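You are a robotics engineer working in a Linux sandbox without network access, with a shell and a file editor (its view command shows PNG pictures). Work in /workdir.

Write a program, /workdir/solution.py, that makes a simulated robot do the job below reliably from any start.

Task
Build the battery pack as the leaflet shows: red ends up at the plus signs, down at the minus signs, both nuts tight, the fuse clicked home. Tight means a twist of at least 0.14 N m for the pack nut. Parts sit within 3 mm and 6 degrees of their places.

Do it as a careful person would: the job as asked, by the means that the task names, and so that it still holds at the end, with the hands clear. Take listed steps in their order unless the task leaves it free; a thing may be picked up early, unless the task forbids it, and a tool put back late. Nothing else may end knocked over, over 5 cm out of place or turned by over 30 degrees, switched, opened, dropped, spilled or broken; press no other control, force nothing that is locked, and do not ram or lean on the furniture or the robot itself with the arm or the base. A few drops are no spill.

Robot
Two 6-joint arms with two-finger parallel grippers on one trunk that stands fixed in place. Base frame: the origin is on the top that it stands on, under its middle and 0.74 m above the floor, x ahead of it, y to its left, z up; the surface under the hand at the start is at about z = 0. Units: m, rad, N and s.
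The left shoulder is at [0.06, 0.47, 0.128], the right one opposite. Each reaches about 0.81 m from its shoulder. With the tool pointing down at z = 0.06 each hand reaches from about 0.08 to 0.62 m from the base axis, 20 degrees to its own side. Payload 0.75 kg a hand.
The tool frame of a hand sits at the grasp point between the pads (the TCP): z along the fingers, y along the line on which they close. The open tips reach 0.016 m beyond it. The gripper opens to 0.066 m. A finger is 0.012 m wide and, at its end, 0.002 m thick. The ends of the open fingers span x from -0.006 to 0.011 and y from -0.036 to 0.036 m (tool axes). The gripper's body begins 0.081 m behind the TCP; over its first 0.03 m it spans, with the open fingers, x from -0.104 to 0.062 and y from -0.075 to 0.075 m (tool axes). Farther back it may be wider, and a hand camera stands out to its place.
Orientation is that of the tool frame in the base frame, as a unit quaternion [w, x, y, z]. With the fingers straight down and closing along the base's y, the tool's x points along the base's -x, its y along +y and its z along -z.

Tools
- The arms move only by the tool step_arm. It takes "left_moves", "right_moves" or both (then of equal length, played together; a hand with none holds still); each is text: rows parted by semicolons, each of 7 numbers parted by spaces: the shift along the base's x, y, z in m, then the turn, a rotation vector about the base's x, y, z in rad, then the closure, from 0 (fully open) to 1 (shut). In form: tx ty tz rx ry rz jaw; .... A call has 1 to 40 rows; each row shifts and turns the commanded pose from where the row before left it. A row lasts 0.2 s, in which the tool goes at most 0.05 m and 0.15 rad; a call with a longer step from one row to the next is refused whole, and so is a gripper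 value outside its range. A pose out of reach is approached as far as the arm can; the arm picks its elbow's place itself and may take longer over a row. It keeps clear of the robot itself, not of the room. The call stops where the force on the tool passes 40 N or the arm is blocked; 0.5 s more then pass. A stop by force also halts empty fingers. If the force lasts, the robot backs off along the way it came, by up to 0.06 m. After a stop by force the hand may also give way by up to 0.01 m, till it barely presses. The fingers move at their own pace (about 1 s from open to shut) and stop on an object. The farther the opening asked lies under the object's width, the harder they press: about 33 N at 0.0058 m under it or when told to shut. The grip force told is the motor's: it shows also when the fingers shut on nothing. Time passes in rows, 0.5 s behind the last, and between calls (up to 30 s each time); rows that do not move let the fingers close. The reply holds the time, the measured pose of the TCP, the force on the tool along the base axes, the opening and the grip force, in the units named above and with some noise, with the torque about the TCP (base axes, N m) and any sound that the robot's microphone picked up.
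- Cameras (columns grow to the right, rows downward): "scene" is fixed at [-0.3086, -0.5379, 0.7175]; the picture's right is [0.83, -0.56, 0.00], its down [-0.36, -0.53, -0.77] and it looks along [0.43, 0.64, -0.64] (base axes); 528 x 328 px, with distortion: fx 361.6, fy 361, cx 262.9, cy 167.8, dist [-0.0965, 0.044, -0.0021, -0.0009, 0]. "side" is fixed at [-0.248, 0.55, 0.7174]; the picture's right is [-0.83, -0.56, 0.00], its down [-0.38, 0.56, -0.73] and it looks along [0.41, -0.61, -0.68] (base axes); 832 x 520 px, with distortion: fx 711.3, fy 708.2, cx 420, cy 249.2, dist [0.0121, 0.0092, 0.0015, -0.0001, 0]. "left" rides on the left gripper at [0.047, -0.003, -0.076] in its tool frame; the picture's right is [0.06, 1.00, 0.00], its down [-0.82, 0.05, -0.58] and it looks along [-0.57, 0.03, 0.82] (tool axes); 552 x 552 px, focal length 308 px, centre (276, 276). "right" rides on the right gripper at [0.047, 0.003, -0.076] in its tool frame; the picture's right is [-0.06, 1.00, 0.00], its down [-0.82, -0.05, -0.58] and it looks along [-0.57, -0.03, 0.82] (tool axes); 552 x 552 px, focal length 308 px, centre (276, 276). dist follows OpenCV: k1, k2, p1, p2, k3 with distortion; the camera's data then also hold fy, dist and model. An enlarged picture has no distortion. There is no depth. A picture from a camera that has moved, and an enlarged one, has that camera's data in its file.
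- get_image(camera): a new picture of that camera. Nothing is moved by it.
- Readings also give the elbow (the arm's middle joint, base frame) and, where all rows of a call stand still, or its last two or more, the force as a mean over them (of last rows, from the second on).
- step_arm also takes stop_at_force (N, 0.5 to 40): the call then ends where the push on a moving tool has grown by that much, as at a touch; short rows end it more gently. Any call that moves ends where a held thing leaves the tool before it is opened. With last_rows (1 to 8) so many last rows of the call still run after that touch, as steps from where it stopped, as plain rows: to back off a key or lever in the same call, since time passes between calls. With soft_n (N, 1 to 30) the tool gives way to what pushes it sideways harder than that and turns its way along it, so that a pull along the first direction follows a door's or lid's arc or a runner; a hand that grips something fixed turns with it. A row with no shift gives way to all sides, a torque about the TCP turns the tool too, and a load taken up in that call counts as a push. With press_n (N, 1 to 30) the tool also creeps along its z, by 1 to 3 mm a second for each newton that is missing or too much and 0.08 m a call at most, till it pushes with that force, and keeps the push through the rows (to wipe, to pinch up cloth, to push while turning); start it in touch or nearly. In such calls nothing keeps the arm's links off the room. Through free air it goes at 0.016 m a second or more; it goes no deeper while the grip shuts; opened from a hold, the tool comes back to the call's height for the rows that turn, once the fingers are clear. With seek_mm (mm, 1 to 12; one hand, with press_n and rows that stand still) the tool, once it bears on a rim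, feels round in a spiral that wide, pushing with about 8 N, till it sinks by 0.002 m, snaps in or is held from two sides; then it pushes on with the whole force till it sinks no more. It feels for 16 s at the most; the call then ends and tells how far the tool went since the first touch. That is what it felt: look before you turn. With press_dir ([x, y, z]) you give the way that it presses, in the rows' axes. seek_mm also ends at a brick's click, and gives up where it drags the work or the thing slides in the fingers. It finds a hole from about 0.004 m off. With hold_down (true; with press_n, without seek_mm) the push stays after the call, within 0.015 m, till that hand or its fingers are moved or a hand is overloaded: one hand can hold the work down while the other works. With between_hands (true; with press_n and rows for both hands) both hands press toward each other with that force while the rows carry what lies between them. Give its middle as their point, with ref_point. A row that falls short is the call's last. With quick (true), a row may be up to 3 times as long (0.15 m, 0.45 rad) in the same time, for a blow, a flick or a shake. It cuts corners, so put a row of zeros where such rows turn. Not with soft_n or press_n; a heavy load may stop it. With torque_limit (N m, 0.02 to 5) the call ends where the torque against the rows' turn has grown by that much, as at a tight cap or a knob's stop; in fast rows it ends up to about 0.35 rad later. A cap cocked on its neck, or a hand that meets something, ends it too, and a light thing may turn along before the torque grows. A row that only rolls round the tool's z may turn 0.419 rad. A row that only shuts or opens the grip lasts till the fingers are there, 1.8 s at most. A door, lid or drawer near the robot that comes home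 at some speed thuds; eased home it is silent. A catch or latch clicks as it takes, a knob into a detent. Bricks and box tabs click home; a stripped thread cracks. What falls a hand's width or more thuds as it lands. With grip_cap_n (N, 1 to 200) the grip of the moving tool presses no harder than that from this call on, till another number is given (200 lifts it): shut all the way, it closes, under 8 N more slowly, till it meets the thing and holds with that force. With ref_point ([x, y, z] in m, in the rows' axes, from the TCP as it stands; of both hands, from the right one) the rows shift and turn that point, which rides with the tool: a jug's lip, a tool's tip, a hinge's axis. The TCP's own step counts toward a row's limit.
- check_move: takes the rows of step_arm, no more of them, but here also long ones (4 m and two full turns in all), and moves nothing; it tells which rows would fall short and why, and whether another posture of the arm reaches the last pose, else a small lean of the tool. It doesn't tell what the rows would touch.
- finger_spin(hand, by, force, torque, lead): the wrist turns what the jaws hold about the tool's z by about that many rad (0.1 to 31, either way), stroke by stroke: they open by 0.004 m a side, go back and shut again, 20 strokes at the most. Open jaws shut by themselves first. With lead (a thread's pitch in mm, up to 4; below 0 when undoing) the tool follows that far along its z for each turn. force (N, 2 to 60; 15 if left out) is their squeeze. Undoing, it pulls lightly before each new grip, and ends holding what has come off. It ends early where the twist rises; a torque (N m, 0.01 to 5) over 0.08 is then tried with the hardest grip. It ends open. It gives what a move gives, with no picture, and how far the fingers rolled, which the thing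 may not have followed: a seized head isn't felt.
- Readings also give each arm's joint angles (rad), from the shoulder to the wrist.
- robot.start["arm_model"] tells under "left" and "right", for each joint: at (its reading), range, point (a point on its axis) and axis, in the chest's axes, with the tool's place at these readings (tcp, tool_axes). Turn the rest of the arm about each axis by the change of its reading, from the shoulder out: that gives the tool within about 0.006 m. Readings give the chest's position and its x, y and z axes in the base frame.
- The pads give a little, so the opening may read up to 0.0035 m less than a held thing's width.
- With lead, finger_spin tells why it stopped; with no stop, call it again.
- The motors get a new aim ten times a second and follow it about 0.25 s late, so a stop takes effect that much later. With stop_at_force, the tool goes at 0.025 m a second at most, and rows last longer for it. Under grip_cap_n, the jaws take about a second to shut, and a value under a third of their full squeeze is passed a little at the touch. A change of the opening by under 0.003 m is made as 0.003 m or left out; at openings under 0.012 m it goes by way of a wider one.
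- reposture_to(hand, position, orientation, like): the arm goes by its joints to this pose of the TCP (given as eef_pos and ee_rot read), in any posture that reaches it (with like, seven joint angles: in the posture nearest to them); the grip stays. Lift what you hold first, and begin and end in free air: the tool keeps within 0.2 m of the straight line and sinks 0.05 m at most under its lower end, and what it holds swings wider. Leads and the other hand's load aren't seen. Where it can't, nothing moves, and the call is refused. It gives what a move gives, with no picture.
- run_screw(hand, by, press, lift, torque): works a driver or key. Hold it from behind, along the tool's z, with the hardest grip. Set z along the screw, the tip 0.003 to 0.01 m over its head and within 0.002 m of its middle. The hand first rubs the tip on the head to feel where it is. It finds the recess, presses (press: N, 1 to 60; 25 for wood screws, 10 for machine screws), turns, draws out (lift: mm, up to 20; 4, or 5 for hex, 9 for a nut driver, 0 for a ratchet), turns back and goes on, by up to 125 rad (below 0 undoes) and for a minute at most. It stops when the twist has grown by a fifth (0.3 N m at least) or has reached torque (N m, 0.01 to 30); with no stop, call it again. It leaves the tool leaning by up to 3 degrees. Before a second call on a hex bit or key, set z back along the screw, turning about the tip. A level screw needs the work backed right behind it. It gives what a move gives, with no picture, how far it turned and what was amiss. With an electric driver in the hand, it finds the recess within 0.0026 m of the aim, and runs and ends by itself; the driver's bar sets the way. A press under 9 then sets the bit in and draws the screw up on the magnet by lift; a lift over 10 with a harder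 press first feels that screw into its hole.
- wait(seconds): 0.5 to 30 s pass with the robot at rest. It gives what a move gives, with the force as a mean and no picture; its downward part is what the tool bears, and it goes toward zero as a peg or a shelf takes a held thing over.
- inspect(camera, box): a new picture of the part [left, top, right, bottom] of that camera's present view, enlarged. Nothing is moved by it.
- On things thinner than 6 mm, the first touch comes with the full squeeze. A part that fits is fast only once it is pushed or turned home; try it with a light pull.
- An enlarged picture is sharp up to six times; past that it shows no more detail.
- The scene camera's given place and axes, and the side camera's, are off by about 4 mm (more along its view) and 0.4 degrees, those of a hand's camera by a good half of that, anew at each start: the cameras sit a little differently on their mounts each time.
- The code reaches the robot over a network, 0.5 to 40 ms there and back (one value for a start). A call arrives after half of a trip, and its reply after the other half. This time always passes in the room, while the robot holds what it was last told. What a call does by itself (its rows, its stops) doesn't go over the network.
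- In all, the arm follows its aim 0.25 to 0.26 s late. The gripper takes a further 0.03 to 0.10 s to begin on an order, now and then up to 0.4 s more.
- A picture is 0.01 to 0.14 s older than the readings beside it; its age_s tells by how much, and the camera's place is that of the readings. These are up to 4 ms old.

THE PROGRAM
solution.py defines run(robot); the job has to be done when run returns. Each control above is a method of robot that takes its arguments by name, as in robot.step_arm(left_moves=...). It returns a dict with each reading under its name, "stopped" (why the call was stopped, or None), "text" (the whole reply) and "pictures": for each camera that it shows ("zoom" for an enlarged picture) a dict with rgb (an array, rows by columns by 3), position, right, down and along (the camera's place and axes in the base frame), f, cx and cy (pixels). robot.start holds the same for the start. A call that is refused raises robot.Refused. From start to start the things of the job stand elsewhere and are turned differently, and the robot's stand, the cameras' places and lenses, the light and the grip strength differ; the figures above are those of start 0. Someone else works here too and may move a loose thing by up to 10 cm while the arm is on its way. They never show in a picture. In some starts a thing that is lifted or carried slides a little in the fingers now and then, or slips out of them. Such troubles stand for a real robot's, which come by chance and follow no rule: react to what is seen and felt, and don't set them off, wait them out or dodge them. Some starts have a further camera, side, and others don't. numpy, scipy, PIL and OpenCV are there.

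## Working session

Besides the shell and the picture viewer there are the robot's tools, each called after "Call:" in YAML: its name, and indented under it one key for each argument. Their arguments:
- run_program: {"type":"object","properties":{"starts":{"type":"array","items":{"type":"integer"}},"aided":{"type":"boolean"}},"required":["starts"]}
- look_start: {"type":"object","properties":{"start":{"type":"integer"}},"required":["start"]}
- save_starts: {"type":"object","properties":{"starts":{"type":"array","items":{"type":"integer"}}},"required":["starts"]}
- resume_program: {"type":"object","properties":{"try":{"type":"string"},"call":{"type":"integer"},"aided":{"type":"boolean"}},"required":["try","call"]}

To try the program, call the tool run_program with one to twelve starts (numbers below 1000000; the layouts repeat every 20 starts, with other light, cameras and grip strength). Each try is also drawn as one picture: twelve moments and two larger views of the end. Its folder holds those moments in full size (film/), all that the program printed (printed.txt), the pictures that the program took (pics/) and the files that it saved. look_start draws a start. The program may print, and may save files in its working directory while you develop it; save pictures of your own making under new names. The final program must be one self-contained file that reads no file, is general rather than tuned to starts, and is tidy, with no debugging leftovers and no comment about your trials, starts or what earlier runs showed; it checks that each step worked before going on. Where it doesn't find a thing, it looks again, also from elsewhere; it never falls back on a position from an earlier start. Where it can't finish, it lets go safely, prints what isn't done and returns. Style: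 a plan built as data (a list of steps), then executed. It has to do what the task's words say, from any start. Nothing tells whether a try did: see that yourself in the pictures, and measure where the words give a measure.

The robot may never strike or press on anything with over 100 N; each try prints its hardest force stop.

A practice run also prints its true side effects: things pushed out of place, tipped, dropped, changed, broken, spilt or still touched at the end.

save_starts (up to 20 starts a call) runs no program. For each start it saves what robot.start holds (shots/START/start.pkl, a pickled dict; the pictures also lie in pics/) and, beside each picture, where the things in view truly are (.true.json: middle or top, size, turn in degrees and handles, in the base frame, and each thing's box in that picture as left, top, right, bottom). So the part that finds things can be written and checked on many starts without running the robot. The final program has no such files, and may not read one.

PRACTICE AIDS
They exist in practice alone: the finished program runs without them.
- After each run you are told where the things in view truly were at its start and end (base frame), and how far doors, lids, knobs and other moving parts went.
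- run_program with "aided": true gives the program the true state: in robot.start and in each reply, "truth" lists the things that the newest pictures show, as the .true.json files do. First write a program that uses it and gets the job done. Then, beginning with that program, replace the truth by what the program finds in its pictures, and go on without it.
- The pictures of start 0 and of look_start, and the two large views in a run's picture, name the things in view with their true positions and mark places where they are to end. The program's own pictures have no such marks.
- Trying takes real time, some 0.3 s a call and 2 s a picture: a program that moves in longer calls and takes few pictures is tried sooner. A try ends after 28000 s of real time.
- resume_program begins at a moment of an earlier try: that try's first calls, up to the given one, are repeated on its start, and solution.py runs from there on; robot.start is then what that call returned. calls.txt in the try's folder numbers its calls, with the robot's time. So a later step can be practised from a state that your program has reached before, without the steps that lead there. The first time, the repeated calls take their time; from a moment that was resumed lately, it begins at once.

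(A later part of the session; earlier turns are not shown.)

```bash
cd /workdir/dev; cat src/c_fit.py src/d_body.py
```

```text
# ---------------------------------------------------------------- fitting shapes to pictures

class View:
    """A picture with its camera's pose; cover lists (shape, pose) of things that may be in the way."""

    def __init__(self, picture, camera, cover=()):
        self.rgb = picture["rgb"].astype(np.float32)
        self.f, self.centre = picture["f"], np.array([picture["cx"], picture["cy"]]) - 0.5
        self.camera, self.cover = camera, list(cover)
        self.size = np.array(self.rgb.shape[1::-1])
        self.blurs = {}

    def behind(self, cover):
        """The same picture with more things in the way."""
        view = copy.copy(self)
        view.cover = self.cover + list(cover)
        return view

    def blurred(self, width):
        if width not in self.blurs:
            self.blurs[width] = cv2.GaussianBlur(self.rgb, (0, 0), width)
        return self.blurs[width]

    def project(self, points):
        local = apply(inv(self.camera), points)
        return self.centre + self.f * local[..., :2] / np.maximum(local[..., 2:], 1e-3)

    def scale(self, point):
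        """Pixels to the metre at a point."""
        return self.f / max(apply(inv(self.camera), point)[2], 0.03)

    def on_level(self, pixels, z):
        pixels = (np.asarray(pixels, float) - self.centre) / self.f
        ray = np.concatenate([pixels, np.ones(pixels.shape[:-1] + (1,))], axis=-1) @ self.camera[:3, :3].T
        return self.camera[:3, 3] + ray * (z - self.camera[2, 3]) / np.minimum(ray[..., 2:], -1e-3)

    def shows(self, points):
        """Which of the points are in the picture and not behind its cover."""
        pixels = self.project(points)
        shown = np.all((pixels > 3) & (pixels < self.size - 4), axis=1)
        for shape, T in self.cover:
            back = inv(T)
            shown &= ~shape.hides(apply(back, points), apply(back, self.camera[:3, 3]))
        return shown

    def sample(self, pixels, blur=0.6):
        pixels = np.asarray(pixels, np.float32)
        return cv2.remap(self.blurred(blur), pixels[..., 0], pixels[..., 1], cv2.INTER_LINEAR,
                         borderMode=cv2.BORDER_REPLICATE)

    def outline(self, shape, T):
        """The shape's visible edge points: in its own frame, in the picture, outward normals, paints."""
        rows = shape.edges(apply(inv(T), self.camera[:3, 3]))
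        rows = rows[self.shows(apply(T, rows[:, :3]))]
        pixels, ahead, inside = (self.project(apply(T, rows[:, :3] + 1e-4 * step))
                                 for step in (0, rows[:, 3:6], rows[:, 6:9]))
        normals = (ahead - pixels)[:, ::-1] * (1, -1)
        normals /= np.maximum(np.linalg.norm(normals, axis=1, keepdims=True), 1e-9)
        normals *= np.where(np.sum(normals * (inside - pixels), axis=1) > 0, -1, 1)[:, None]
        return rows[:, :3], pixels, normals, rows[:, 9:]

    def exposure(self, shape, T):
        """The share of the shape's edges that this picture would show."""
        rows = shape.edges(apply(inv(T), self.camera[:3, 3]))
        return float(np.mean(self.shows(apply(T, rows[:, :3])))) if len(rows) else 0.0


def contrast(step, paints):
    """How well colour steps (inside less outside; points by tries by rgb) agree with the paints."""
    plain = 0.4 * np.sqrt(np.einsum("ntc,ntc->nt", step, step))
    return np.where(np.any(paints, axis=1)[:, None], (step @ paints[:, :, None].astype(np.float32))[..., 0], plain)


def find_edges(view, shape, T, reach):
    """For each visible edge point, how far out along its normal the edge is seen (pixels), or nan."""
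    points, pixels, normals, paints = view.outline(shape, T)
    if not len(points):
        return points, pixels, normals, np.zeros(0)
    offsets = np.arange(-reach - 1, reach + 1.01, 0.5)
    profile = view.sample(pixels[:, None] + offsets[None, :, None] * normals[:, None])
    score, offsets = contrast(profile[:, :-4] - profile[:, 4:], paints), offsets[2:-2]
    peaks = (score[:, 1:-1] >= score[:, :-2]) & (score[:, 1:-1] > score[:, 2:]) & (score[:, 1:-1] > 9)
    liking = peaks * np.sqrt(np.abs(score[:, 1:-1])) * np.exp(-0.5 * (offsets[1:-1] / reach) ** 2)
    best, rows = liking.argmax(1) + 1, np.arange(len(points))
    before, top, after = (score[rows, best + k] for k in (-1, 0, 1))
    found = offsets[best] + 0.25 * (before - after) / np.minimum(before - 2 * top + after, -1e-6)
    return points, pixels, normals, np.where(peaks.any(1), found, np.nan)


def snap(view, shape, guesses, reach, across=EZ):
    """Slide each guessed pose by up to reach, square to across, to where its edges match; the best come first."""
    flats = swing(EZ, across)[:, :2].T
    span = reach * view.scale(guesses[0][:3, 3])
    steps = int(np.clip(span / 1.5, 2, 14))
    slides = np.array([pair for pair in itertools.product(range(-steps, steps + 1), repeat=2)
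                       if np.hypot(*pair) <= steps]) @ flats * reach / steps
    stride = round(max(1.5, span / steps) * 2) / 2
    ranked = []
    for T in guesses:
        points, _, normals, paints = view.outline(shape, T)
        if len(points) < 12:
            continue
        some = slice(None, None, max(1, len(points) // 120))
        pixels, out = view.project(apply(T, points[some])[:, None] + slides), stride * normals[some, None]
        step = view.sample(pixels - out, 0.6 * stride) - view.sample(pixels + out, 0.6 * stride)
        score = np.clip(contrast(step, paints[some]), -10, 35).mean(0) * len(points) / (len(points) + 15)
        score *= 1 - 0.15 * np.sum(slides ** 2, axis=1) / reach ** 2
        ranked.append((score.max(), shifted(T, slides[score.argmax()])))
    return [T for _, T in sorted(ranked, key=lambda pair: -pair[0])]


class Fit:
    """A fitted pose, the share and number of edge points that agree, and what they tell (information)."""

    def __init__(self, T, share=0.0, count=0, information=np.zeros((6, 6))):
        self.pose, self.share, self.count, self.information = T, share, count, information

    @property
    def merit(self):
        return self.share * self.count / (self.count + 8)


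def best_of(fits):
    return max(fits, key=lambda found: found.merit, default=Fit(np.eye(4)))


def fit(view, shape, T, spread, prior=None, reaches=(6, 4, 3, 2, 2), axes=np.eye(3)):
    """Fit the shape's pose; spread is how far it may be from prior, along (mm) and about (degrees) the axes."""
    prior = T if prior is None else prior
    to_axes = np.kron(np.eye(2), axes.T @ prior[:3, :3]) / (np.array(spread) * np.repeat([MM, DEG], 3))[:, None]
    stiffness = to_axes.T @ to_axes
    for reach in reaches:
        points, pixels, normals, gaps = find_edges(view, shape, T, reach)
        total, seen = len(gaps), np.isfinite(gaps)
        if seen.sum() < 8:
            return Fit(T)
        points, pixels, normals, gaps = points[seen], pixels[seen], normals[seen], gaps[seen]
        moved = points + 1e-6 * np.concatenate([np.eye(3)[:, None] + 0 * points, np.cross(np.eye(3)[:, None], points)])
        slopes = 1e6 * np.sum((view.project(apply(T, moved)) - pixels) * normals, axis=2).T
        away, step = six_of(inv(prior) @ T), np.zeros(6)
        for scale in np.geomspace(reach, max(0.7, reach / 4), 5):
            weights = 1 / (1 + ((gaps - slopes @ step) / scale) ** 2) ** 2
            information = slopes.T @ (weights[:, None] * slopes)
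            step = np.linalg.solve(information + stiffness, slopes.T @ (weights * gaps) - stiffness @ away)
        T = T @ nudge(step)
    agree = int(np.sum(np.abs(gaps - slopes @ step) < max(1.0, 0.25 * MM * view.scale(T[:3, 3]))))
    return Fit(T, agree / total, agree, information)


def polish(view, shape, found, spread, prior, tilts):
    """Try the fit again from poses tilted by each of these angles, since a steep view tells little of the tilt."""
    for tilt in tilts:
        middle = pose(apply(found.pose, shape.middle * (1, 1, 0.6)))
        turns = [pose(matrix=rot(tilt * DEG * np.array([np.cos(way), np.sin(way), 0]))) for way in np.arange(6) * 60 * DEG]
        found = best_of([found] + [fit(view, shape, middle @ turn @ inv(middle) @ found.pose, spread, prior, (5, 3, 2, 2))
                                   for turn in turns])
    return found
# ---------------------------------------------------------------- the robot's body

JOINTS = [0, 1, 3, 4, 5, 6]
LOWEST = np.array([-3.0, -1.75, 0.1, -2.88, 0.33, -2.88])
HIGHEST = np.array([3.0, 1.16, 3.04, 2.88, 2.05, 2.88])
UPPER_ARM, FOREARM, HAND = np.array([0.05955, 0, 0.3]), 0.3, 0.1997
OPENING = 0.066
TIP = 0.016
PAD_MIDDLE = 0.0034
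MOUNTS = {"left": nudge([0.047, -0.003, -0.076, -0.49044, -0.46129, 1.45982]),
          "right": nudge([0.047, 0.003, -0.076, -0.46907, -0.49763, 1.57467])}


def about_y(angle):
    c, s = np.cos(angle), np.sin(angle)
    return np.array([[c, 0, s], [0, 1, 0], [-s, 0, c]])


def about_z(angle):
    c, s = np.cos(angle), np.sin(angle)
    return np.array([[c, -s, 0], [s, c, 0], [0, 0, 1]])


class Chain:
    """Kinematics of one arm: waist, shoulder, elbow, forearm roll, wrist pitch, wrist roll."""

    def __init__(self, side):
        self.sign = 1 if side == "left" else -1
        self.shoulder = np.array([0.06, 0.47 * self.sign, 0.128])

    def frames(self, q):
        """The tool's pose, and a point on each joint's axis with that axis."""
        upper = about_z(-self.sign * q[0]) @ about_y(q[1])
        fore = upper @ about_y(q[2])
        hand = fore @ about_z(-self.sign * q[3]) @ about_y(q[4])
        elbow = self.shoulder + upper @ UPPER_ARM
        wrist = elbow + FOREARM * fore[:, 2]
        points = np.array([self.shoulder, self.shoulder, elbow, wrist, wrist, wrist])
        axes = np.array([-self.sign * EZ, upper[:, 1], upper[:, 1], -self.sign * fore[:, 2], hand[:, 1],
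                         -self.sign * hand[:, 2]])
        return pose(wrist + HAND * hand[:, 2], hand @ about_z(-self.sign * q[5])), points, axes

    def tool(self, q):
        return self.frames(q)[0]

    def jacobian(self, q, point=(0, 0, 0)):
        T, points, axes = self.frames(q)
        return np.vstack([np.cross(axes, apply(T, point) - points).T, axes.T])

    def solve(self, T):
        """The joint angles for this pose, with the elbow up and the wrist bent forward, or None."""
        wrist = T[:3, 3] - HAND * T[:3, 2] - self.shoulder
        upper, bend = norm(UPPER_ARM), np.arctan2(UPPER_ARM[0], UPPER_ARM[2])
        cosine = (wrist @ wrist - upper ** 2 - FOREARM ** 2) / (2 * upper * FOREARM)
        if abs(cosine) > 0.96:
            return None
        heading, fold = np.arctan2(wrist[1], wrist[0]), np.arccos(cosine)
        lift = np.arctan2(norm(wrist[:2]), wrist[2]) - np.arctan2(FOREARM * np.sin(fold), upper + FOREARM * cosine)
        rest = (about_z(heading) @ about_y(lift + fold)).T @ T[:3, :3]
        first, pitch = np.arctan2(rest[1, 2], rest[0, 2]), np.arccos(np.clip(rest[2, 2], -1, 1))
        last = yaw_of((about_z(first) @ about_y(pitch)).T @ rest)
        q = np.array([-self.sign * heading, lift - bend, fold + bend, -self.sign * first, pitch, -self.sign * last])
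        return q if np.all((q > LOWEST) & (q < HIGHEST)) else None

    def gravity(self, q):
        """A rough measure of the weight's torque on each joint (N m)."""
        T, points, axes = self.frames(q)
        masses = ((0.7, (points[1] + points[2]) / 2, 2), (0.7, (points[2] + points[3]) / 2, 3),
                  (0.7, apply(T, (0, 0, -0.12)), 6))
        return sum(np.sum(np.cross(at - points, -9.81 * mass * EZ) * axes, axis=1) * (np.arange(6) < carriers)
                   for mass, at, carriers in masses)

    def strain(self, q):
        """How awkward a posture is: it grows near the ends of the joints' ranges and of the arm's reach."""
        spare = np.minimum(q - LOWEST, HIGHEST - q)
        return float(np.sum(np.clip(1 - spare / 0.3, 0, 1) ** 2) + np.clip((1.2 - q[2]) / 0.5, 0, 2) ** 2)


def finger_corners(width):
    """The corners of the three lengths of each finger (mm, tool frame)."""
    levels = ((16, -2, 9, 0, 2.5), (-14, -13.5, 15, 2.7, 15.5), (-38, -19, 20, 5.5, 28), (-81, -25, 28, 7, 42))
    rings = [[(x, y, z) for x in (x0, x1) for y in (y0, y1)] for z, x0, x1, y0, y1 in levels]
    return [(np.array(a + b) + (0, width / MM / 2, 0)) * (1, side, 1)
            for side in (-1, 1) for a, b in zip(rings, rings[1:])]


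PALM = [box((-40, 40), (-75, 75), (-120, -81)), box((-108, -40), (-24, 24), (-150, -81)),
        box((35, 65), (-15, 15), (-110, -68)), box((-40, 40), (-40, 40), (-230, -120))]


class Hand:
    """A hand at one opening: its shape, what its fingers hide, and its skin with the room that each point needs."""

    made = {}

    def __init__(self, width):
        fingers = [Solid(corners) for corners in finger_corners(width)]
        self.shape = Shape(*fingers, *PALM)
        self.cover = Shape(*(Solid(c + 1.2 * np.sign(c - c.mean(0))) for c in finger_corners(width)))
        self.skin = np.vstack([piece.skin(gap * MM) for piece, gap in zip(self.shape.solids, (2.5, 5, 8) * 2 + (10,) * 4)])
        self.room = np.clip(0.08 * (0.006 - self.skin[:, 2]), 0, 0.008)

    @classmethod
    def at(cls, width):
        key = int(round(width / MM))
        if key not in cls.made:
            cls.made[key] = cls(key * MM)
        return cls.made[key]


def finger_edges(width):
    """The edges of the finger ends that a hand's camera sees against whatever lies behind."""
    rows = []
    for side in (-1, 1):
        near, far, back, outer, root = ((x * MM, side * (width / 2 + y * MM), z * MM) for x, y, z in (
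            (8.4, 0, 16), (-1.5, 0, 16), (-12.7, 3.2, -14), (8.4, 2.06, 16), (14.4, 14.9, -14)))
        rows += [straight_edge(near, far, -EZ, DARK, 0.7 * MM), straight_edge(far, back, EX + side * EY, DARK, 1.5 * MM),
                 straight_edge(outer, root, -EX - EZ, DARK, 1.5 * MM)]
    return Shape(Mark(np.vstack(rows)))
```

```bash
cd /workdir/dev; cat src/e_arm.py
```

```text
# ---------------------------------------------------------------- moving the arms

FAST, STEADY, SLOW = (0.036, 0.13), (0.016, 0.08), (0.004, 0.03)
STILL = np.array([0.015, 0.02, 0.03, 0.04, 0.04, 0.08]) * DEG
# A joint trails its aim by its friction, which grows with the weight that it bears, and sags under that weight.
FRICTION = np.array([0.11, 0.6, 0.58, 0.09, 0.21, 0.17]) * DEG
FRICTION_BY_WEIGHT = np.array([0, 0.095, -0.065, -0.052, 0.188, 0]) * DEG
SAG = np.array([0, -0.252, -0.115, -0.822, -0.4, 0]) * DEG
JOINT_SCATTER, AIM_SCATTER = np.full(6, 0.07 * DEG), np.r_[np.array([0.5, 0.5, 1.0]) * MM, [0.1 * DEG] * 3]


class Trouble(Exception):
    """Something did not go as planned."""


def told_camera(picture):
    axes = np.array([picture[name] for name in ("right", "down", "along")]).T
    return pose(picture["position"], Rotation.from_matrix(axes).as_matrix())


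class Arm:
    """One arm. Its joints trail their aims, so each aim leads its joint; a Kalman filter keeps track of the aim."""

    def __init__(self, robot, side):
        self.side, self.chain = side, Chain(side)
        self.offsets, self.mount, self.jaw = np.zeros(6), MOUNTS[side], 0.0
        self.load, self.grasp, self.grip = None, None, np.eye(4)
        lens = robot.start["pictures"][side]
        self.focus, self.centre, self.size = lens["f"], (lens["cx"], lens["cy"]), np.array(lens["rgb"].shape[1::-1])
        self.note(robot.start)
        self.told_mount = inv(self.chain.tool(self.read)) @ told_camera(lens)
        self.resync()

    def note(self, reply):
        w, x, y, z = reply[self.side + "_ee_rot"]
        self.read, self.width = np.array(reply[self.side + "_joint angles"])[JOINTS], reply[self.side + "_gripper_width"]
        self.locate(pose(reply[self.side + "_eef_pos"], Rotation.from_quat([x, y, z, w]).as_matrix()))

    def locate(self, told):
        """Refine the joints' readings by the tool's pose, which is told more finely."""
        trust = np.repeat([10.0, 0.7], 3)
        slopes = trust[:, None] * self.chain.jacobian(self.read)
        error = trust * gap_between(self.chain.tool(self.read), told)
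        self.read = self.read + np.linalg.solve(slopes.T @ slopes + np.eye(6), slopes.T @ error)
        if self.load:
            self.load.pose = self.tool @ self.grip

    def resync(self):
        """Take it that the aim just holds the arm where it stands, as it does after a call that the robot steered."""
        self.bias, self.ways = np.zeros(6), np.zeros(6)
        self.aimed = self.read + self.lead(self.joints, self.ways)
        self.aim = self.chain.tool(self.aimed)
        self.doubt = np.diag(np.r_[within((1.5, 1.5, 4), (0.5, 0.5, 0.5)), JOINT_SCATTER] ** 2)

    @property
    def joints(self):
        return self.read + self.offsets

    @property
    def tool(self):
        return self.chain.tool(self.joints)

    @property
    def camera(self):
        return self.tool @ self.mount

    def outlook(self, tool, cover):
        """A blank picture from this hand's camera at a tool pose, which tells what would be in sight."""
        blank = dict(rgb=np.zeros((*self.size[::-1], 1)), f=self.focus, cx=self.centre[0], cy=self.centre[1])
        return View(blank, tool @ self.mount, [(Hand.at(self.width).cover, tool), *cover])

    def lead(self, q, ways):
        """How far the aims have to be ahead of joints that move in these ways."""
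        weight = self.chain.gravity(q)
        return self.bias + SAG * weight + ways * (FRICTION + FRICTION_BY_WEIGHT * np.abs(weight))

    def line(self, goal, start=None):
        """Joint angles along the straight way to a pose, or None where it is out of reach."""
        path = [self.joints if start is None else start]
        here = self.chain.tool(path[0])
        way = gap_between(here, goal)
        count = int(max(norm(way[:3]) / 0.01, norm(way[3:]) / 0.08)) + 1
        for share in np.arange(1, count + 1) / count:
            q = self.chain.solve(between(here, goal, share))
            if q is None or np.abs(q - path[-1]).max() > 0.6:
                return None
            path.append(q)
        return path

    def sweep(self, goal, start=None):
        """Joint angles along the way to other joint angles."""
        start = self.joints if start is None else start
        return list(np.linspace(start, goal, int(np.abs(goal - start).max() / 0.05) + 2))

    def aims_for(self, path, pace):
        """One aim for each row, easing in and out, and the way in which each joint moves last."""
        path, tools = np.array(path), [self.chain.tool(q) for q in path]
        steps = [gap_between(a, b) for a, b in zip(tools, tools[1:])]
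        rows = np.r_[0, np.cumsum([max(norm(s[:3]) / pace[0], norm(s[3:]) / pace[1], 1e-9) for s in steps])]
        speeds = np.r_[0.5, np.ones(int(np.ceil(rows[-1] - 1.2))), 0.5, 0.2] if rows[-1] > 0.7 else np.array([2.0, 1.0])
        marks = np.r_[0, np.cumsum(speeds)] * rows[-1] / speeds.sum()
        stops = np.stack([np.interp(marks, rows, column) for column in path.T], axis=1)
        ways = np.sign(np.diff(stops, axis=0)) * (np.ptp(stops, axis=0) > STILL)
        return [q - self.offsets + self.lead(q, way) for q, way in zip(stops[1:], ways)], ways[-1]

    def rows_for(self, aims):
        rows = []
        for q in aims:
            goal = self.chain.tool(q)
            way = gap_between(self.aim, goal)
            for left in range(int(max(norm(way[:3]) / 0.048, norm(way[3:]) / 0.145)) + 1, 0, -1):
                step = np.round(gap_between(self.aim, goal) / left, 4)
                self.aim = pose(self.aim[:3, 3] + step[:3], rot(step[3:]) @ self.aim[:3, :3])
                rows.append(step)
            self.aimed = q
        return rows

    def scatter(self):
        """The covariance of where the joints come to rest."""
        slopes = np.linalg.inv(self.chain.jacobian(self.aimed)) * AIM_SCATTER
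        return slopes @ slopes.T + np.diag(JOINT_SCATTER ** 2)

    def learn(self, before, ways):
        """Correct what is known of the aim, and of each joint's own bias, by where a move in free air has ended."""
        fading, used = np.exp(-norm(self.read - before) / 0.4 - 0.05), ways * (self.read - before) > 0.04 * DEG
        keeps, fresh = np.r_[np.ones(6), [fading] * 6], np.r_[np.zeros(6), (1 - fading ** 2) * JOINT_SCATTER ** 2]
        self.bias, self.doubt = fading * self.bias, np.outer(keeps, keeps) * self.doubt + np.diag(fresh)
        to_base = np.block([[np.eye(3), np.zeros((3, 3))], [np.zeros((3, 3)), self.aim[:3, :3]]])
        slopes = np.hstack([np.linalg.solve(self.chain.jacobian(self.aimed), to_base), -np.eye(6)])[used]
        gain = self.doubt @ slopes.T @ np.linalg.inv(slopes @ self.doubt @ slopes.T + self.scatter()[np.ix_(used, used)])
        step = gain @ (self.read + self.lead(self.joints, ways) - self.aimed)[used]
        log_lag(self, before, ways)  #dev
        self.doubt -= gain @ slopes @ self.doubt
        self.aim = pose(self.aim[:3, 3] + step[:3], self.aim[:3, :3] @ rot(step[3:6]))
        self.bias += step[6:]

    def correction(self, goal, point, slack):
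        """The step that brings a point of the tool to its place, with few joints moving and fewer turning round."""
        error = gap_between(self.tool @ pose(point), goal @ pose(point)) / slack
        slopes, scatter = self.chain.jacobian(self.joints, point) / slack[:, None], self.scatter()
        best = (np.inf, None)
        for used in map(np.array, itertools.product((0.0, 1.0), repeat=6)):
            some = slopes * used
            step = np.linalg.solve(some.T @ some + 25 * np.eye(6), some.T @ error)
            turning = np.diag((step * self.ways <= 0) * (0.15 * FRICTION) ** 2)
            cost = np.sum((error - some @ step) ** 2) + 0.6 * np.trace(some @ (scatter + turning) @ some.T)
            best = min(best, (cost, step), key=lambda pair: pair[0])
        return best[1]


class Body:
    """Both arms, and the calls that move them."""

    def __init__(self, robot):
        self.robot, self.reply = robot, robot.start
        self.left, self.right = self.arms = Arm(robot, "left"), Arm(robot, "right")

    def other(self, arm):
        return self.right if arm is self.left else self.left

    def call(self, control, **arguments):
        try:
            self.reply = getattr(self.robot, control)(**arguments)
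        except self.robot.Refused as refusal:
            raise Trouble(f"{control} was refused: {refusal}") from refusal
        for arm in self.arms:
            arm.note(self.reply)
        return self.reply

    def play(self, rows, **options):
        """Play rows (by arm) together; tells why they were stopped, if they were."""
        count = max(len(some) for some in rows.values())
        for first in range(0, count, 40):
            texts = {}
            for arm, some in rows.items():
                some = (list(some) + [np.zeros(6)] * count)[first:min(count, first + 40)]
                texts[arm.side + "_moves"] = ";".join(" ".join(f"{x:.4f}" for x in (*row, arm.jaw)) for row in some)
            reply = self.call("step_arm", **texts, **options)
            if reply["stopped"] or "out of reach" in reply["text"]:
                for arm in rows:
                    arm.resync()
                return reply["stopped"] or "out of reach"
        return None

    def follow(self, routes, pace=FAST, free=True):
        """Move arms along routes (paths of joint angles, one after another); free: they touch nothing at the end."""
        rows, ends = {}, {}
        for arm, route in routes.items():
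            plans = [arm.aims_for(path, pace) for path in route]
            rows[arm] = arm.rows_for([aim for aims, _ in plans for aim in aims]) + [np.zeros(6)] * (2 if pace is FAST else 1)
            ends[arm] = route[-1][0] - arm.offsets, plans[-1][1]
            arm.ways = np.where(plans[-1][1], plans[-1][1], arm.ways)
        stopped = self.play(rows)
        if stopped:
            raise Trouble(f"a move was stopped: {stopped}")
        for arm in routes if free else ():
            arm.learn(*ends[arm])

    def straight(self, arm, goal, pace=STEADY, free=True):
        path = arm.line(goal)
        if path is None:
            raise Trouble(f"the {arm.side} arm does not reach")
        self.follow({arm: [path]}, pace, free)

    def steer(self, arm, goal, point, slack, free=True):
        """One short step toward a pose; tells the shift and turn that a point of the tool then still lacks."""
        self.follow({arm: [[arm.joints, arm.joints + arm.correction(goal, point, slack)]]}, STEADY, free)
        error = gap_between(arm.tool @ pose(point), goal @ pose(point))
        trace("     steer", error * np.repeat([1e3, 57.3], 3))  #dev
        return error

    def settle(self, arm, goal, point, slack, tries):
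        """Correct the pose in free air till a point of the tool is at its place, within slack."""
        error = gap_between(arm.tool @ pose(point), goal @ pose(point))
        for _ in range(tries):
            if norm(error / slack) < 1.25:
                break
            error = self.steer(arm, goal, point, slack)
            if norm(error[:3]) > 0.007:
                raise Trouble(f"the {arm.side} hand is held up")

    def set_jaw(self, arm, width, **options):
        arm.jaw = float(np.clip(1 - width / OPENING, 0, 1))
        self.play({arm: [np.zeros(6)]}, **options)

    def view(self, arm, points=None):
        """A picture from a hand's camera, enlarged to hold the given points."""
        box = None
        if points is not None:
            local = apply(inv(arm.camera), points)
            depth = np.maximum(local[:, 2:], 0.01)
            pixels = np.clip(arm.centre + arm.focus * local[:, :2] / depth, 0, arm.size)
            least = max(arm.size.min() / 4, 0.085 * arm.focus / depth.mean())
            side = int(min(max(1.15 * np.ptp(pixels, axis=0).max() + 20, least), arm.size.min()))
            corner = np.clip((pixels.min(0) + pixels.max(0) - side) / 2, 0, arm.size - side).astype(int)
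            if side < 0.85 * arm.size.min():
                box = [int(x) for x in (*corner, *(corner + side))]
        if box:
            picture = self.robot.inspect(camera=arm.side, box=box)["pictures"]["zoom"]
        else:
            picture = self.robot.get_image(camera=arm.side)["pictures"][arm.side]
        arm.locate(told_camera(picture) @ inv(arm.told_mount))
        return View(picture, arm.camera, [(Hand.at(each.width).cover if each is arm else Hand.at(each.width).shape,
                                           each.tool) for each in self.arms])


class Calibration:
    """Finds the arms' joint offsets and camera mounts from sightings of the fingers and of one standing thing."""

    SPREAD = np.r_[np.tile(np.r_[np.array([0.7, 0.7, 0.7, 4, 4, 4]) * DEG, [2.5 * MM] * 3, [0.25 * DEG] * 3], 2), 1, 1, 1]
    FLOOR = np.diag(np.square([0.15 * MM] * 3 + [0.12 * DEG] * 3))

    def __init__(self, arms):
        self.arms, self.fingers, self.sightings = arms, [], []
        self.values = np.zeros(27)

    @property
    def thing(self):
        return flat(*self.values[24:26], 0, self.values[26])

    def weight(self, found):
        return np.linalg.inv(4 * np.linalg.inv(found.information + 1e-3 * np.eye(6)) + self.FLOOR)

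    def has_fingers(self, arm):
        return any(sighting[0] is arm for sighting in self.fingers)

    def add_fingers(self, arm, view, found):
        self.fingers.append((arm, None, inv(view.camera) @ found.pose, self.weight(found)))

    def add(self, arm, view, found):
        if not self.sightings:
            self.values[24:] = *found.pose[:2, 3], yaw_of(found.pose)
        self.sightings.append((arm, arm.read, inv(view.camera) @ found.pose, self.weight(found)))

    def solve(self):
        """Fit all sightings and set the arms; tells the worst misfit, in standard deviations."""
        for turn in range(10):
            prior = np.r_[self.values[:24], 0, 0, 0]
            stiffness, pull, worst = np.diag(self.SPREAD ** -2), -prior / self.SPREAD ** 2, 0
            for arm, read, seen, weight in self.fingers + self.sightings:
                first, slopes = 12 * self.arms.index(arm), np.zeros((6, 27))
                expected = inv(MOUNTS[arm.side] @ nudge(self.values[first + 6:first + 12]))
                if read is not None:
                    tool, points, axes = arm.chain.frames(read + self.values[first:first + 6])
                    expected = expected @ inv(tool) @ self.thing
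                    slopes[:, first:first + 6] = -twists(self.thing, points, axes)
                    slopes[:3, 24:26], slopes[5, 26] = self.thing[:2, :3].T, 1
                slopes[:, first + 6:first + 12] = -carried(expected)
                error = six_of(inv(expected) @ seen)
                worst = max(worst, np.sqrt(error @ weight @ error))
                weight = weight / (1 + (error @ weight @ error) / 9 * (turn > 3))
                stiffness += slopes.T @ weight @ slopes
                pull += slopes.T @ weight @ error
            self.values += np.linalg.solve(stiffness, pull)
        for arm, values in zip(self.arms, self.values[:24].reshape(2, 12)):
            arm.offsets, arm.mount = values[:6].copy(), MOUNTS[arm.side] @ nudge(values[6:])
        return worst
```

```bash
cd /workdir/dev; cat src/f_parts.py src/g_scene.py
```

```text
# ---------------------------------------------------------------- the parts (mm, each in its own frame)

SOCKETS = [(x, y) for y in (12, -12) for x in (0, -24, 24)]
POSTS = [(-52, 0), (52, 0)]
ON_SIDE, ON_FACE, OVER = rot(90 * DEG * EY), rot(90 * DEG * EX), rot(180 * DEG * EX)

# Colours as ranges of hue (degrees) with the least saturation.
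HUES = {"red": (-22, 14, 0.3), "orange": (14, 38, 0.3), "yellow": (36, 64, 0.3), "green": (105, 165, 0.42),
        "blue": (203, 250, 0.38)}


def is_plus(x, y):
    return (x == 0) == (y > 0)


def holder_shape():
    pieces = [bevelled((-62, 62), (-30, 30), (0, 8), 1.6, DARK, foot=False)]
    for x, y in SOCKETS:
        rim, paint, side = *((RED_RIM, RED) if is_plus(x, y) else (BLUE_RIM, BLUE)), np.sign(y)
        label = [(x + dx, 26.33 * side, z) for dx, z in ((-9.25, 9.85), (9.25, 9.85), (9.25, 25.9), (-9.25, 25.9))]
        pieces += [Rod(x, y, (6, 26.7), 12.1), disc(x, y, 28, 12.18, rim, 3), disc(x, y, 26.8, 9.2, minus(rim), 3),
                   polygon(label, paint, 4, side * EY)]
    for x, y in POSTS:
        pieces += [Rod(x, y, (20, 74), 3.4, ANY, (), 3), Rod(x, y, (76, 92.2), 2.5, ANY, (1,), 1)]
    return Shape(*pieces, box((-36, 36), (-26, -24.5), (6, 27.9)), box((-36, 36), (24.5, 26), (6, 27.9)))


def cell_shape():
    return Shape(Rod(0, 0, (-31.35, 9.3), 9.1, GREEN, (0,)), Rod(0, 0, (9.3, 31.15), 9.1, RED, (1,)), band(9.3, 9.1, RED),
                 disc(0, 0, 31.85, 6.98, minus(RED)), disc(0, 0, -32.5, 6.83, minus(GREEN)))


def plate_shape():
    strips = [patch((x - 5.2, x + 5.2), (-18.2, 18.2), 0.2, NOT_BLUE) for x in (-24, 0, 24)]
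    dots = [disc(x, y, 0.4, 2.84, YELLOW) for x, y in SOCKETS]
    holes = [disc(x, y, 0, 2.8, NOT_BLUE, 1) for x, y in POSTS]
    return Shape(box((-62, 62), (-27, 27), (-3.2, 0), BLUE), box((-36, 36), (-24, 24), (-9.5, -3.2)), *strips, *dots, *holes)


def board_shape():
    chips = [box((x - 5, x + 5), (y - 4, y + 4), (0, 2), NOT_GREEN, 2) for x in (-29, 29) for y in (-11, 11)]
    holes = [disc(x, y, 0, 2.97, ANY, 1) for x, y in POSTS]
    return Shape(box((-62, 62), (-21, 21), (-1.5, 0), GREEN), box((-11.55, 11.55), (-13.65, -4.35), (0, 9), NOT_GREEN, 2),
                 box((-7.5, 7.5), (9, 17), (0, 9), YELLOW, 2), *chips, *holes)


def nut_shape():
    return Shape(Rod(0, 0, (-10.1, 0), 9.8, RED, gap=1.5), Rod(0, 0, (-13, -10.1), 6), disc(0, 0, 0, 2.76, (-1, 0.3, 0.3), 0.8))


def fuse_shape():
    return Shape(bevelled((-9.55, 9.55), (-2.5, 2.5), (-12, 0), 0.75, ORANGE, 1), box((-7.5, 7.5), (-0.4, 0.4), (-20, -12)))


def tray_shape(x, y, *fittings):
    rims = [box(xs, ys, (0, 9)) for side in (-1, 1)
            for xs, ys in (((side * x, side * (x - 3)), (-y, y)), ((-x, x), (side * y, side * (y - 3))))]
    return Shape(box((-x, x), (-y, y), (0, 4)), *rims, *fittings, patch((-x, x), (-y, y), 9.2, WHITE, 6))


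def leaflet_shape():
    face = [(0, -210, 0), (178, -210, 256), (178, 210, 256), (0, 210, 0)]
    return Shape(Solid(face + [(193, -210, 0), (193, 210, 0)]), polygon(np.array(face) - (0.5, 0, 0), WHITE, 10))


def lying(z, matrix=np.eye(3), turns=1, arc=360, middle=0):
    """The poses in which a thing rests at a height (mm), at so many turns about the vertical."""
    yaws = middle + arc * ((np.arange(turns) + 0.5) / turns - 0.5)
    return [pose((0, 0, z * MM), rot(yaw * DEG * EZ) @ matrix) for yaw in yaws]


class Grasp:
    """A way to hold a thing: the fingers pass point going along approach, by depth, and close on width (all mm)."""

    def __init__(self, point, approach, closing, depth, width, gap, middle=PAD_MIDDLE / MM, cost=0.0):
        across = np.cross(closing, approach)
        self.pose = pose((np.array(point) + approach * (depth - TIP / MM) - across * middle) * MM,
                         np.c_[across, closing, approach])
        self.depth, self.width, self.cost = depth * MM, width * MM, cost
        self.opening = min(OPENING, (width + 2 * gap) * MM)


def around(count):
    return [rot(2 * np.pi * k / count * EZ) for k in range(count)]


def cell_grasps():
    ends = [Grasp((0, 0, 32.5 * end), -end * EZ, spin @ EY, 13, 18, 5, 2) for end in (1, -1) for spin in around(24)]
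    sides = [Grasp((0, 0, along), spin @ about_y(lean * DEG) @ EX, way * spin @ EY, 6, 18, 6, cost=2 + abs(lean) / 30)
             for spin in around(12) for way in (1, -1) for along, lean in ((-12, 0), (12, 0), (-16, -30), (16, 30))]
    return ends + sides


def grasps_across(points, depth, width, gap):
    """From above, closing along y, either way round; the first point is the best."""
    return [Grasp(point, -EZ, way * EY, depth, width, gap, cost=0.3 * bool(rank))
            for rank, point in enumerate(points) for way in (1, -1)]


class Kind:
    """What a kind of thing looks like, how it lies and how it is held.

    It is sought where its colours show at mark, within reach of that, in each of its rests; it may be rise higher or
    lower than such a rest and lean by so many degrees. Turned about its z by a turn over folds it is the same.
    """

    def __init__(self, name, shape, rests, count=1, colours="", mark=(0, 0, 0), reach=0, rise=1.0, lean=0.2, folds=1,
                 grasps=()):
        self.name, self.shape, self.rests, self.count, self.colours = name, shape, rests, count, colours.split()
        self.mark, self.reach, self.spread = np.array(mark) * MM, reach * MM, (30, 30, rise, lean, lean, 20)
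        self.turns, self.grasps = [pose(matrix=spin) for spin in around(folds)], grasps
        self.skin = shape.skin(4 * MM) if grasps else None

    def joined(self, part, T):
        """This kind with a part fixed to it; a wide part, which covers it, is from then on what it is found by."""
        whole, wide = copy.copy(self), part.shape.radius > 0.05
        whole.shape = Shape(*self.shape.pieces, Placed(part.shape, T, wide))
        if wide:
            whole.colours, whole.mark, whole.reach = part.colours, apply(T, part.mark), part.reach
        return whole


LEAFLET = Kind("leaflet", leaflet_shape(), [lying(0, turns=9, arc=36)])
CELL_TRAY = Kind("cell tray", tray_shape(80, 85, *(Rod(x, y, (4, 18), 12.5) for x in (-35, 35) for y in (-50, 0, 50))),
                 [lying(0, turns=15, arc=75)])
LID_TRAY = Kind("lid tray", tray_shape(105, 90, box((-79, -69), (-62, -38), (4, 12)),
                                       *(box((-28, 3), (y - 2.5, y + 2.5), (4, 16)) for y in (-35, 35))),
                [lying(0, turns=15, arc=75)])
HOLDER = Kind("holder", holder_shape(), [lying(0, turns=36)], 1, "red blue", (0, 0, 25), 30, 0.7,
              grasps=[Grasp((way * x, 0, 26), -EZ, way * EY, 12, 52, 7, cost=cost)
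                      for way in (1, -1) for x, cost in ((18, 0), (-24, 0.5))])
CELL = Kind("cell", cell_shape(), [lying(35), lying(11, ON_SIDE, 24)], 6, "red", (0, 0, 25), 12, 2.5, 3, 24, cell_grasps())
PLATE = Kind("plate", plate_shape(), [lying(14, turns=24, arc=180)], 1, "blue", (0, 0, 0), 40, 2.5, 3, 2,
             grasps_across([(x, 0, 0) for x in (0, -20, 20)], 6.5, 54, 6))
BOARD = Kind("board", board_shape(), [lying(14, turns=36)], 1, "yellow", (0, 13, 7), 8, 5, 8,
             grasps=grasps_across([(0, 1.7, 9)], 7, 30.7, 5))
NUT = Kind("nut", nut_shape(), [lying(16)], 2, "red", (0, 0, -3), 8, 2.5, 12, 24,
           [Grasp((0, 0, 0), -EZ, spin @ EY, 8, 20, 4, 0) for spin in around(24)])
FUSE = Kind("fuse", fuse_shape(), [lying(24, turns=18, arc=180)], 1, "orange", (0, 0, -3), 6, 1, 1.5, 2,
            grasps_across([(0, 0, 0)], 8, 5, 5))
WHITE_THINGS, LOOSE = (LEAFLET, LID_TRAY, CELL_TRAY), (CELL, BOARD, PLATE, NUT, FUSE)
FIXTURES = Shape(Rod(0, 0, (0, 45), 58), Rod(0, 0, (45, 115), 42),
                 Solid([(x + dx, dy, z) for x, z in ((0, 110), (-300, 500)) for dx in (-30, 30) for dy in (-25, 25)]),
                 *(Rod(60, y, zs, radius) for y in (-470, 470) for zs, radius in (((0, 15), 108), ((15, 190), 70))))
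# ---------------------------------------------------------------- finding the things

SEEN = 0.5


class Thing:
    """A thing, where it was last seen (pose), and whether it is still taken to be there (sure)."""

    def __init__(self, kind):
        self.kind, self.pose, self.sure = kind, None, False

    def __str__(self):
        return self.kind.name

    @property
    def shape(self):
        return self.kind.shape

    @property
    def corners(self):
        return apply(self.pose, self.shape.corners)


def on_table(points):
    return (np.abs(points[..., 1]) < 0.55) & (points[..., 0] > -0.25) & (points[..., 0] < 0.62)


def spots(view, kind):
    """Where on the table the kind's colours show together, the largest patches first (pixels)."""
    hue, saturation, value = cv2.split(cv2.cvtColor(view.blurred(0.6) / 255, cv2.COLOR_RGB2HSV))
    size = kind.reach * view.scale(view.on_level(view.centre * (1, 0.5), 0))
    masks = [((hue - first) % 360 < last - first) & (saturation > least) & (value > 0.12)
             for first, last, least in map(HUES.get, kind.colours)]
    mass = np.min([cv2.GaussianBlur(mask.astype(np.float32), (0, 0), max(0.4 * size, 1.0)) for mask in masks], axis=0)
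    peaks = np.argwhere((mass >= cv2.dilate(mass, np.ones((5, 5)))) & (mass > 0.2 / len(masks) ** 2))
    peaks = peaks[np.argsort(-mass[tuple(peaks.T)])][:, ::-1].astype(float)
    places = view.on_level(peaks, apply(kind.rests[0][0], kind.mark)[2] if kind.reach > 0.02 else 0.01)
    chosen = []
    for pixel in peaks[view.shows(places) & on_table(places)]:
        if all(norm(pixel - other) > size for other in chosen):
            chosen.append(pixel)
    return chosen


def refine(view, shape, guesses, reach, spread, axes=np.eye(3)):
    """The best fit of a shape that lies within reach of one of the guessed poses, square to the axes' z."""
    fits = []
    for T in snap(view, shape, guesses, reach, axes[:, 2])[:2]:
        wide = np.clip(0.003 * view.scale(T[:3, 3]), 4, 14)
        fits.append((fit(view, shape, T, spread, reaches=(*np.geomspace(wide, 2, 5), 2), axes=axes), T))
    found, T = max(fits, key=lambda pair: pair[0].merit, default=(Fit(guesses[0]), None))
    if min(spread[3:5]) >= 4 and found.share > 0.2:
        found = polish(view, shape, found, spread, T, [spread[3] * share for share in (1.0, 0.45, 0.2)])
    return found


def identify(view, kind, pixel, spread):
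    """The best fit of a kind of thing whose colours show at this pixel."""
    fits = []
    for rest in kind.rests:
        marks = [apply(T, kind.mark) for T in rest]
        guesses = [shifted(T, view.on_level(pixel, mark[2]) - mark) for T, mark in zip(rest, marks)]
        fits.append(refine(view, kind.shape, guesses, kind.reach, spread))
    return best_of(fits)


def find_white(views, kind):
    """The best fit of a large white thing, tried where the table looks whitest."""
    fits = []
    grid = np.array([(x, y, 0) for x in np.arange(0.05, 0.6, 0.03) for y in np.arange(-0.36, 0.37, 0.03)])
    for view in views:
        if kind is LEAFLET:
            places = [(x, y, 0) for x in np.arange(0.25, 0.56, 0.075) for y in np.arange(-0.2, 0.21, 0.1)]
        else:
            whiteness = view.sample(view.project(grid)[None], 18.0)[0] @ WHITE
            places = [grid[np.argmax(whiteness * view.shows(grid))]]
        guesses = [shifted(T, place) for place in places for T in kind.rests[0][1::3]]
        guesses = [T for T in guesses if view.exposure(kind.shape, T) > 0.3]
        for T in snap(view, kind.shape, guesses, 0.07)[:2] if guesses else ():
            turned = [T @ flat(0, 0, 0, turn * DEG) for turn in range(-8, 9, 2)]
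            fits.append(refine(view, kind.shape, turned, 0.015, kind.spread))
    return max(fits, key=lambda found: found.share * np.sqrt(found.count), default=Fit(np.eye(4)))


class Scene:
    """What is known of the things on the table; anything unknown lies below floor."""

    def __init__(self):
        self.things = [Thing(kind) for kind in (*WHITE_THINGS, HOLDER, *LOOSE) for _ in range(kind.count)]
        self.holder, self.floor = self.all(HOLDER)[0], 0.1

    def all(self, kind):
        return [thing for thing in self.things if thing.kind is kind]

    def found(self, kind):
        return [thing for thing in self.all(kind) if thing.sure]

    def cover(self, *without):
        return [(FIXTURES, np.eye(4))] + [(thing.shape, thing.pose) for thing in self.things if thing.sure
                                          and thing not in without and thing.kind not in (CELL_TRAY, LID_TRAY)]

    def distance(self, points, without=()):
        """How far each point is from the table and the things on it."""
        distance = np.minimum(points[:, 2] - self.floor, FIXTURES.distance(points))
        for thing in self.things:
            if thing not in without and thing.pose is not None:
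                distance = np.minimum(distance, thing.shape.distance(apply(inv(thing.pose), points)))
        return distance

    def find_white_things(self, views):
        for kind in WHITE_THINGS:
            cover = [(thing.shape, thing.pose) for thing in self.things if thing.sure and thing.kind is not kind]
            found, (thing,) = find_white([view.behind(cover) for view in views], kind), self.all(kind)
            trace("  white", kind.name, found.share, found.count, found.pose[:3, 3] / MM, yaw_of(found.pose) / DEG)  #dev
            if found.merit > SEEN:
                thing.pose, thing.sure = found.pose, True

    def search(self, view, kind, spread=None):
        """Look for missing things of a kind wherever its colours show and no known thing accounts for that."""
        tried = []
        while len(tried) < 2 * kind.count + 3:
            missing, free = [thing for thing in self.all(kind) if not thing.sure], view.behind(self.cover())
            fresh = [pixel for pixel in spots(free, kind) if all(norm(pixel - old) > 2 for old in tried)] if missing else []
            if not fresh:
                return
            tried.append(fresh[0])
            found = identify(free, kind, fresh[0], spread or kind.spread)
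            trace("  try", kind.name, fresh[0], found.share, found.count, found.pose[:3, 3] / MM, found.pose[2, 2])  #dev
            if found.merit > SEEN and found.count > 25:
                thing = min(missing, key=lambda one: 0.1 if one.pose is None else norm((one.pose - found.pose)[:3, 3]))
                thing.pose, thing.sure = found.pose, True
```

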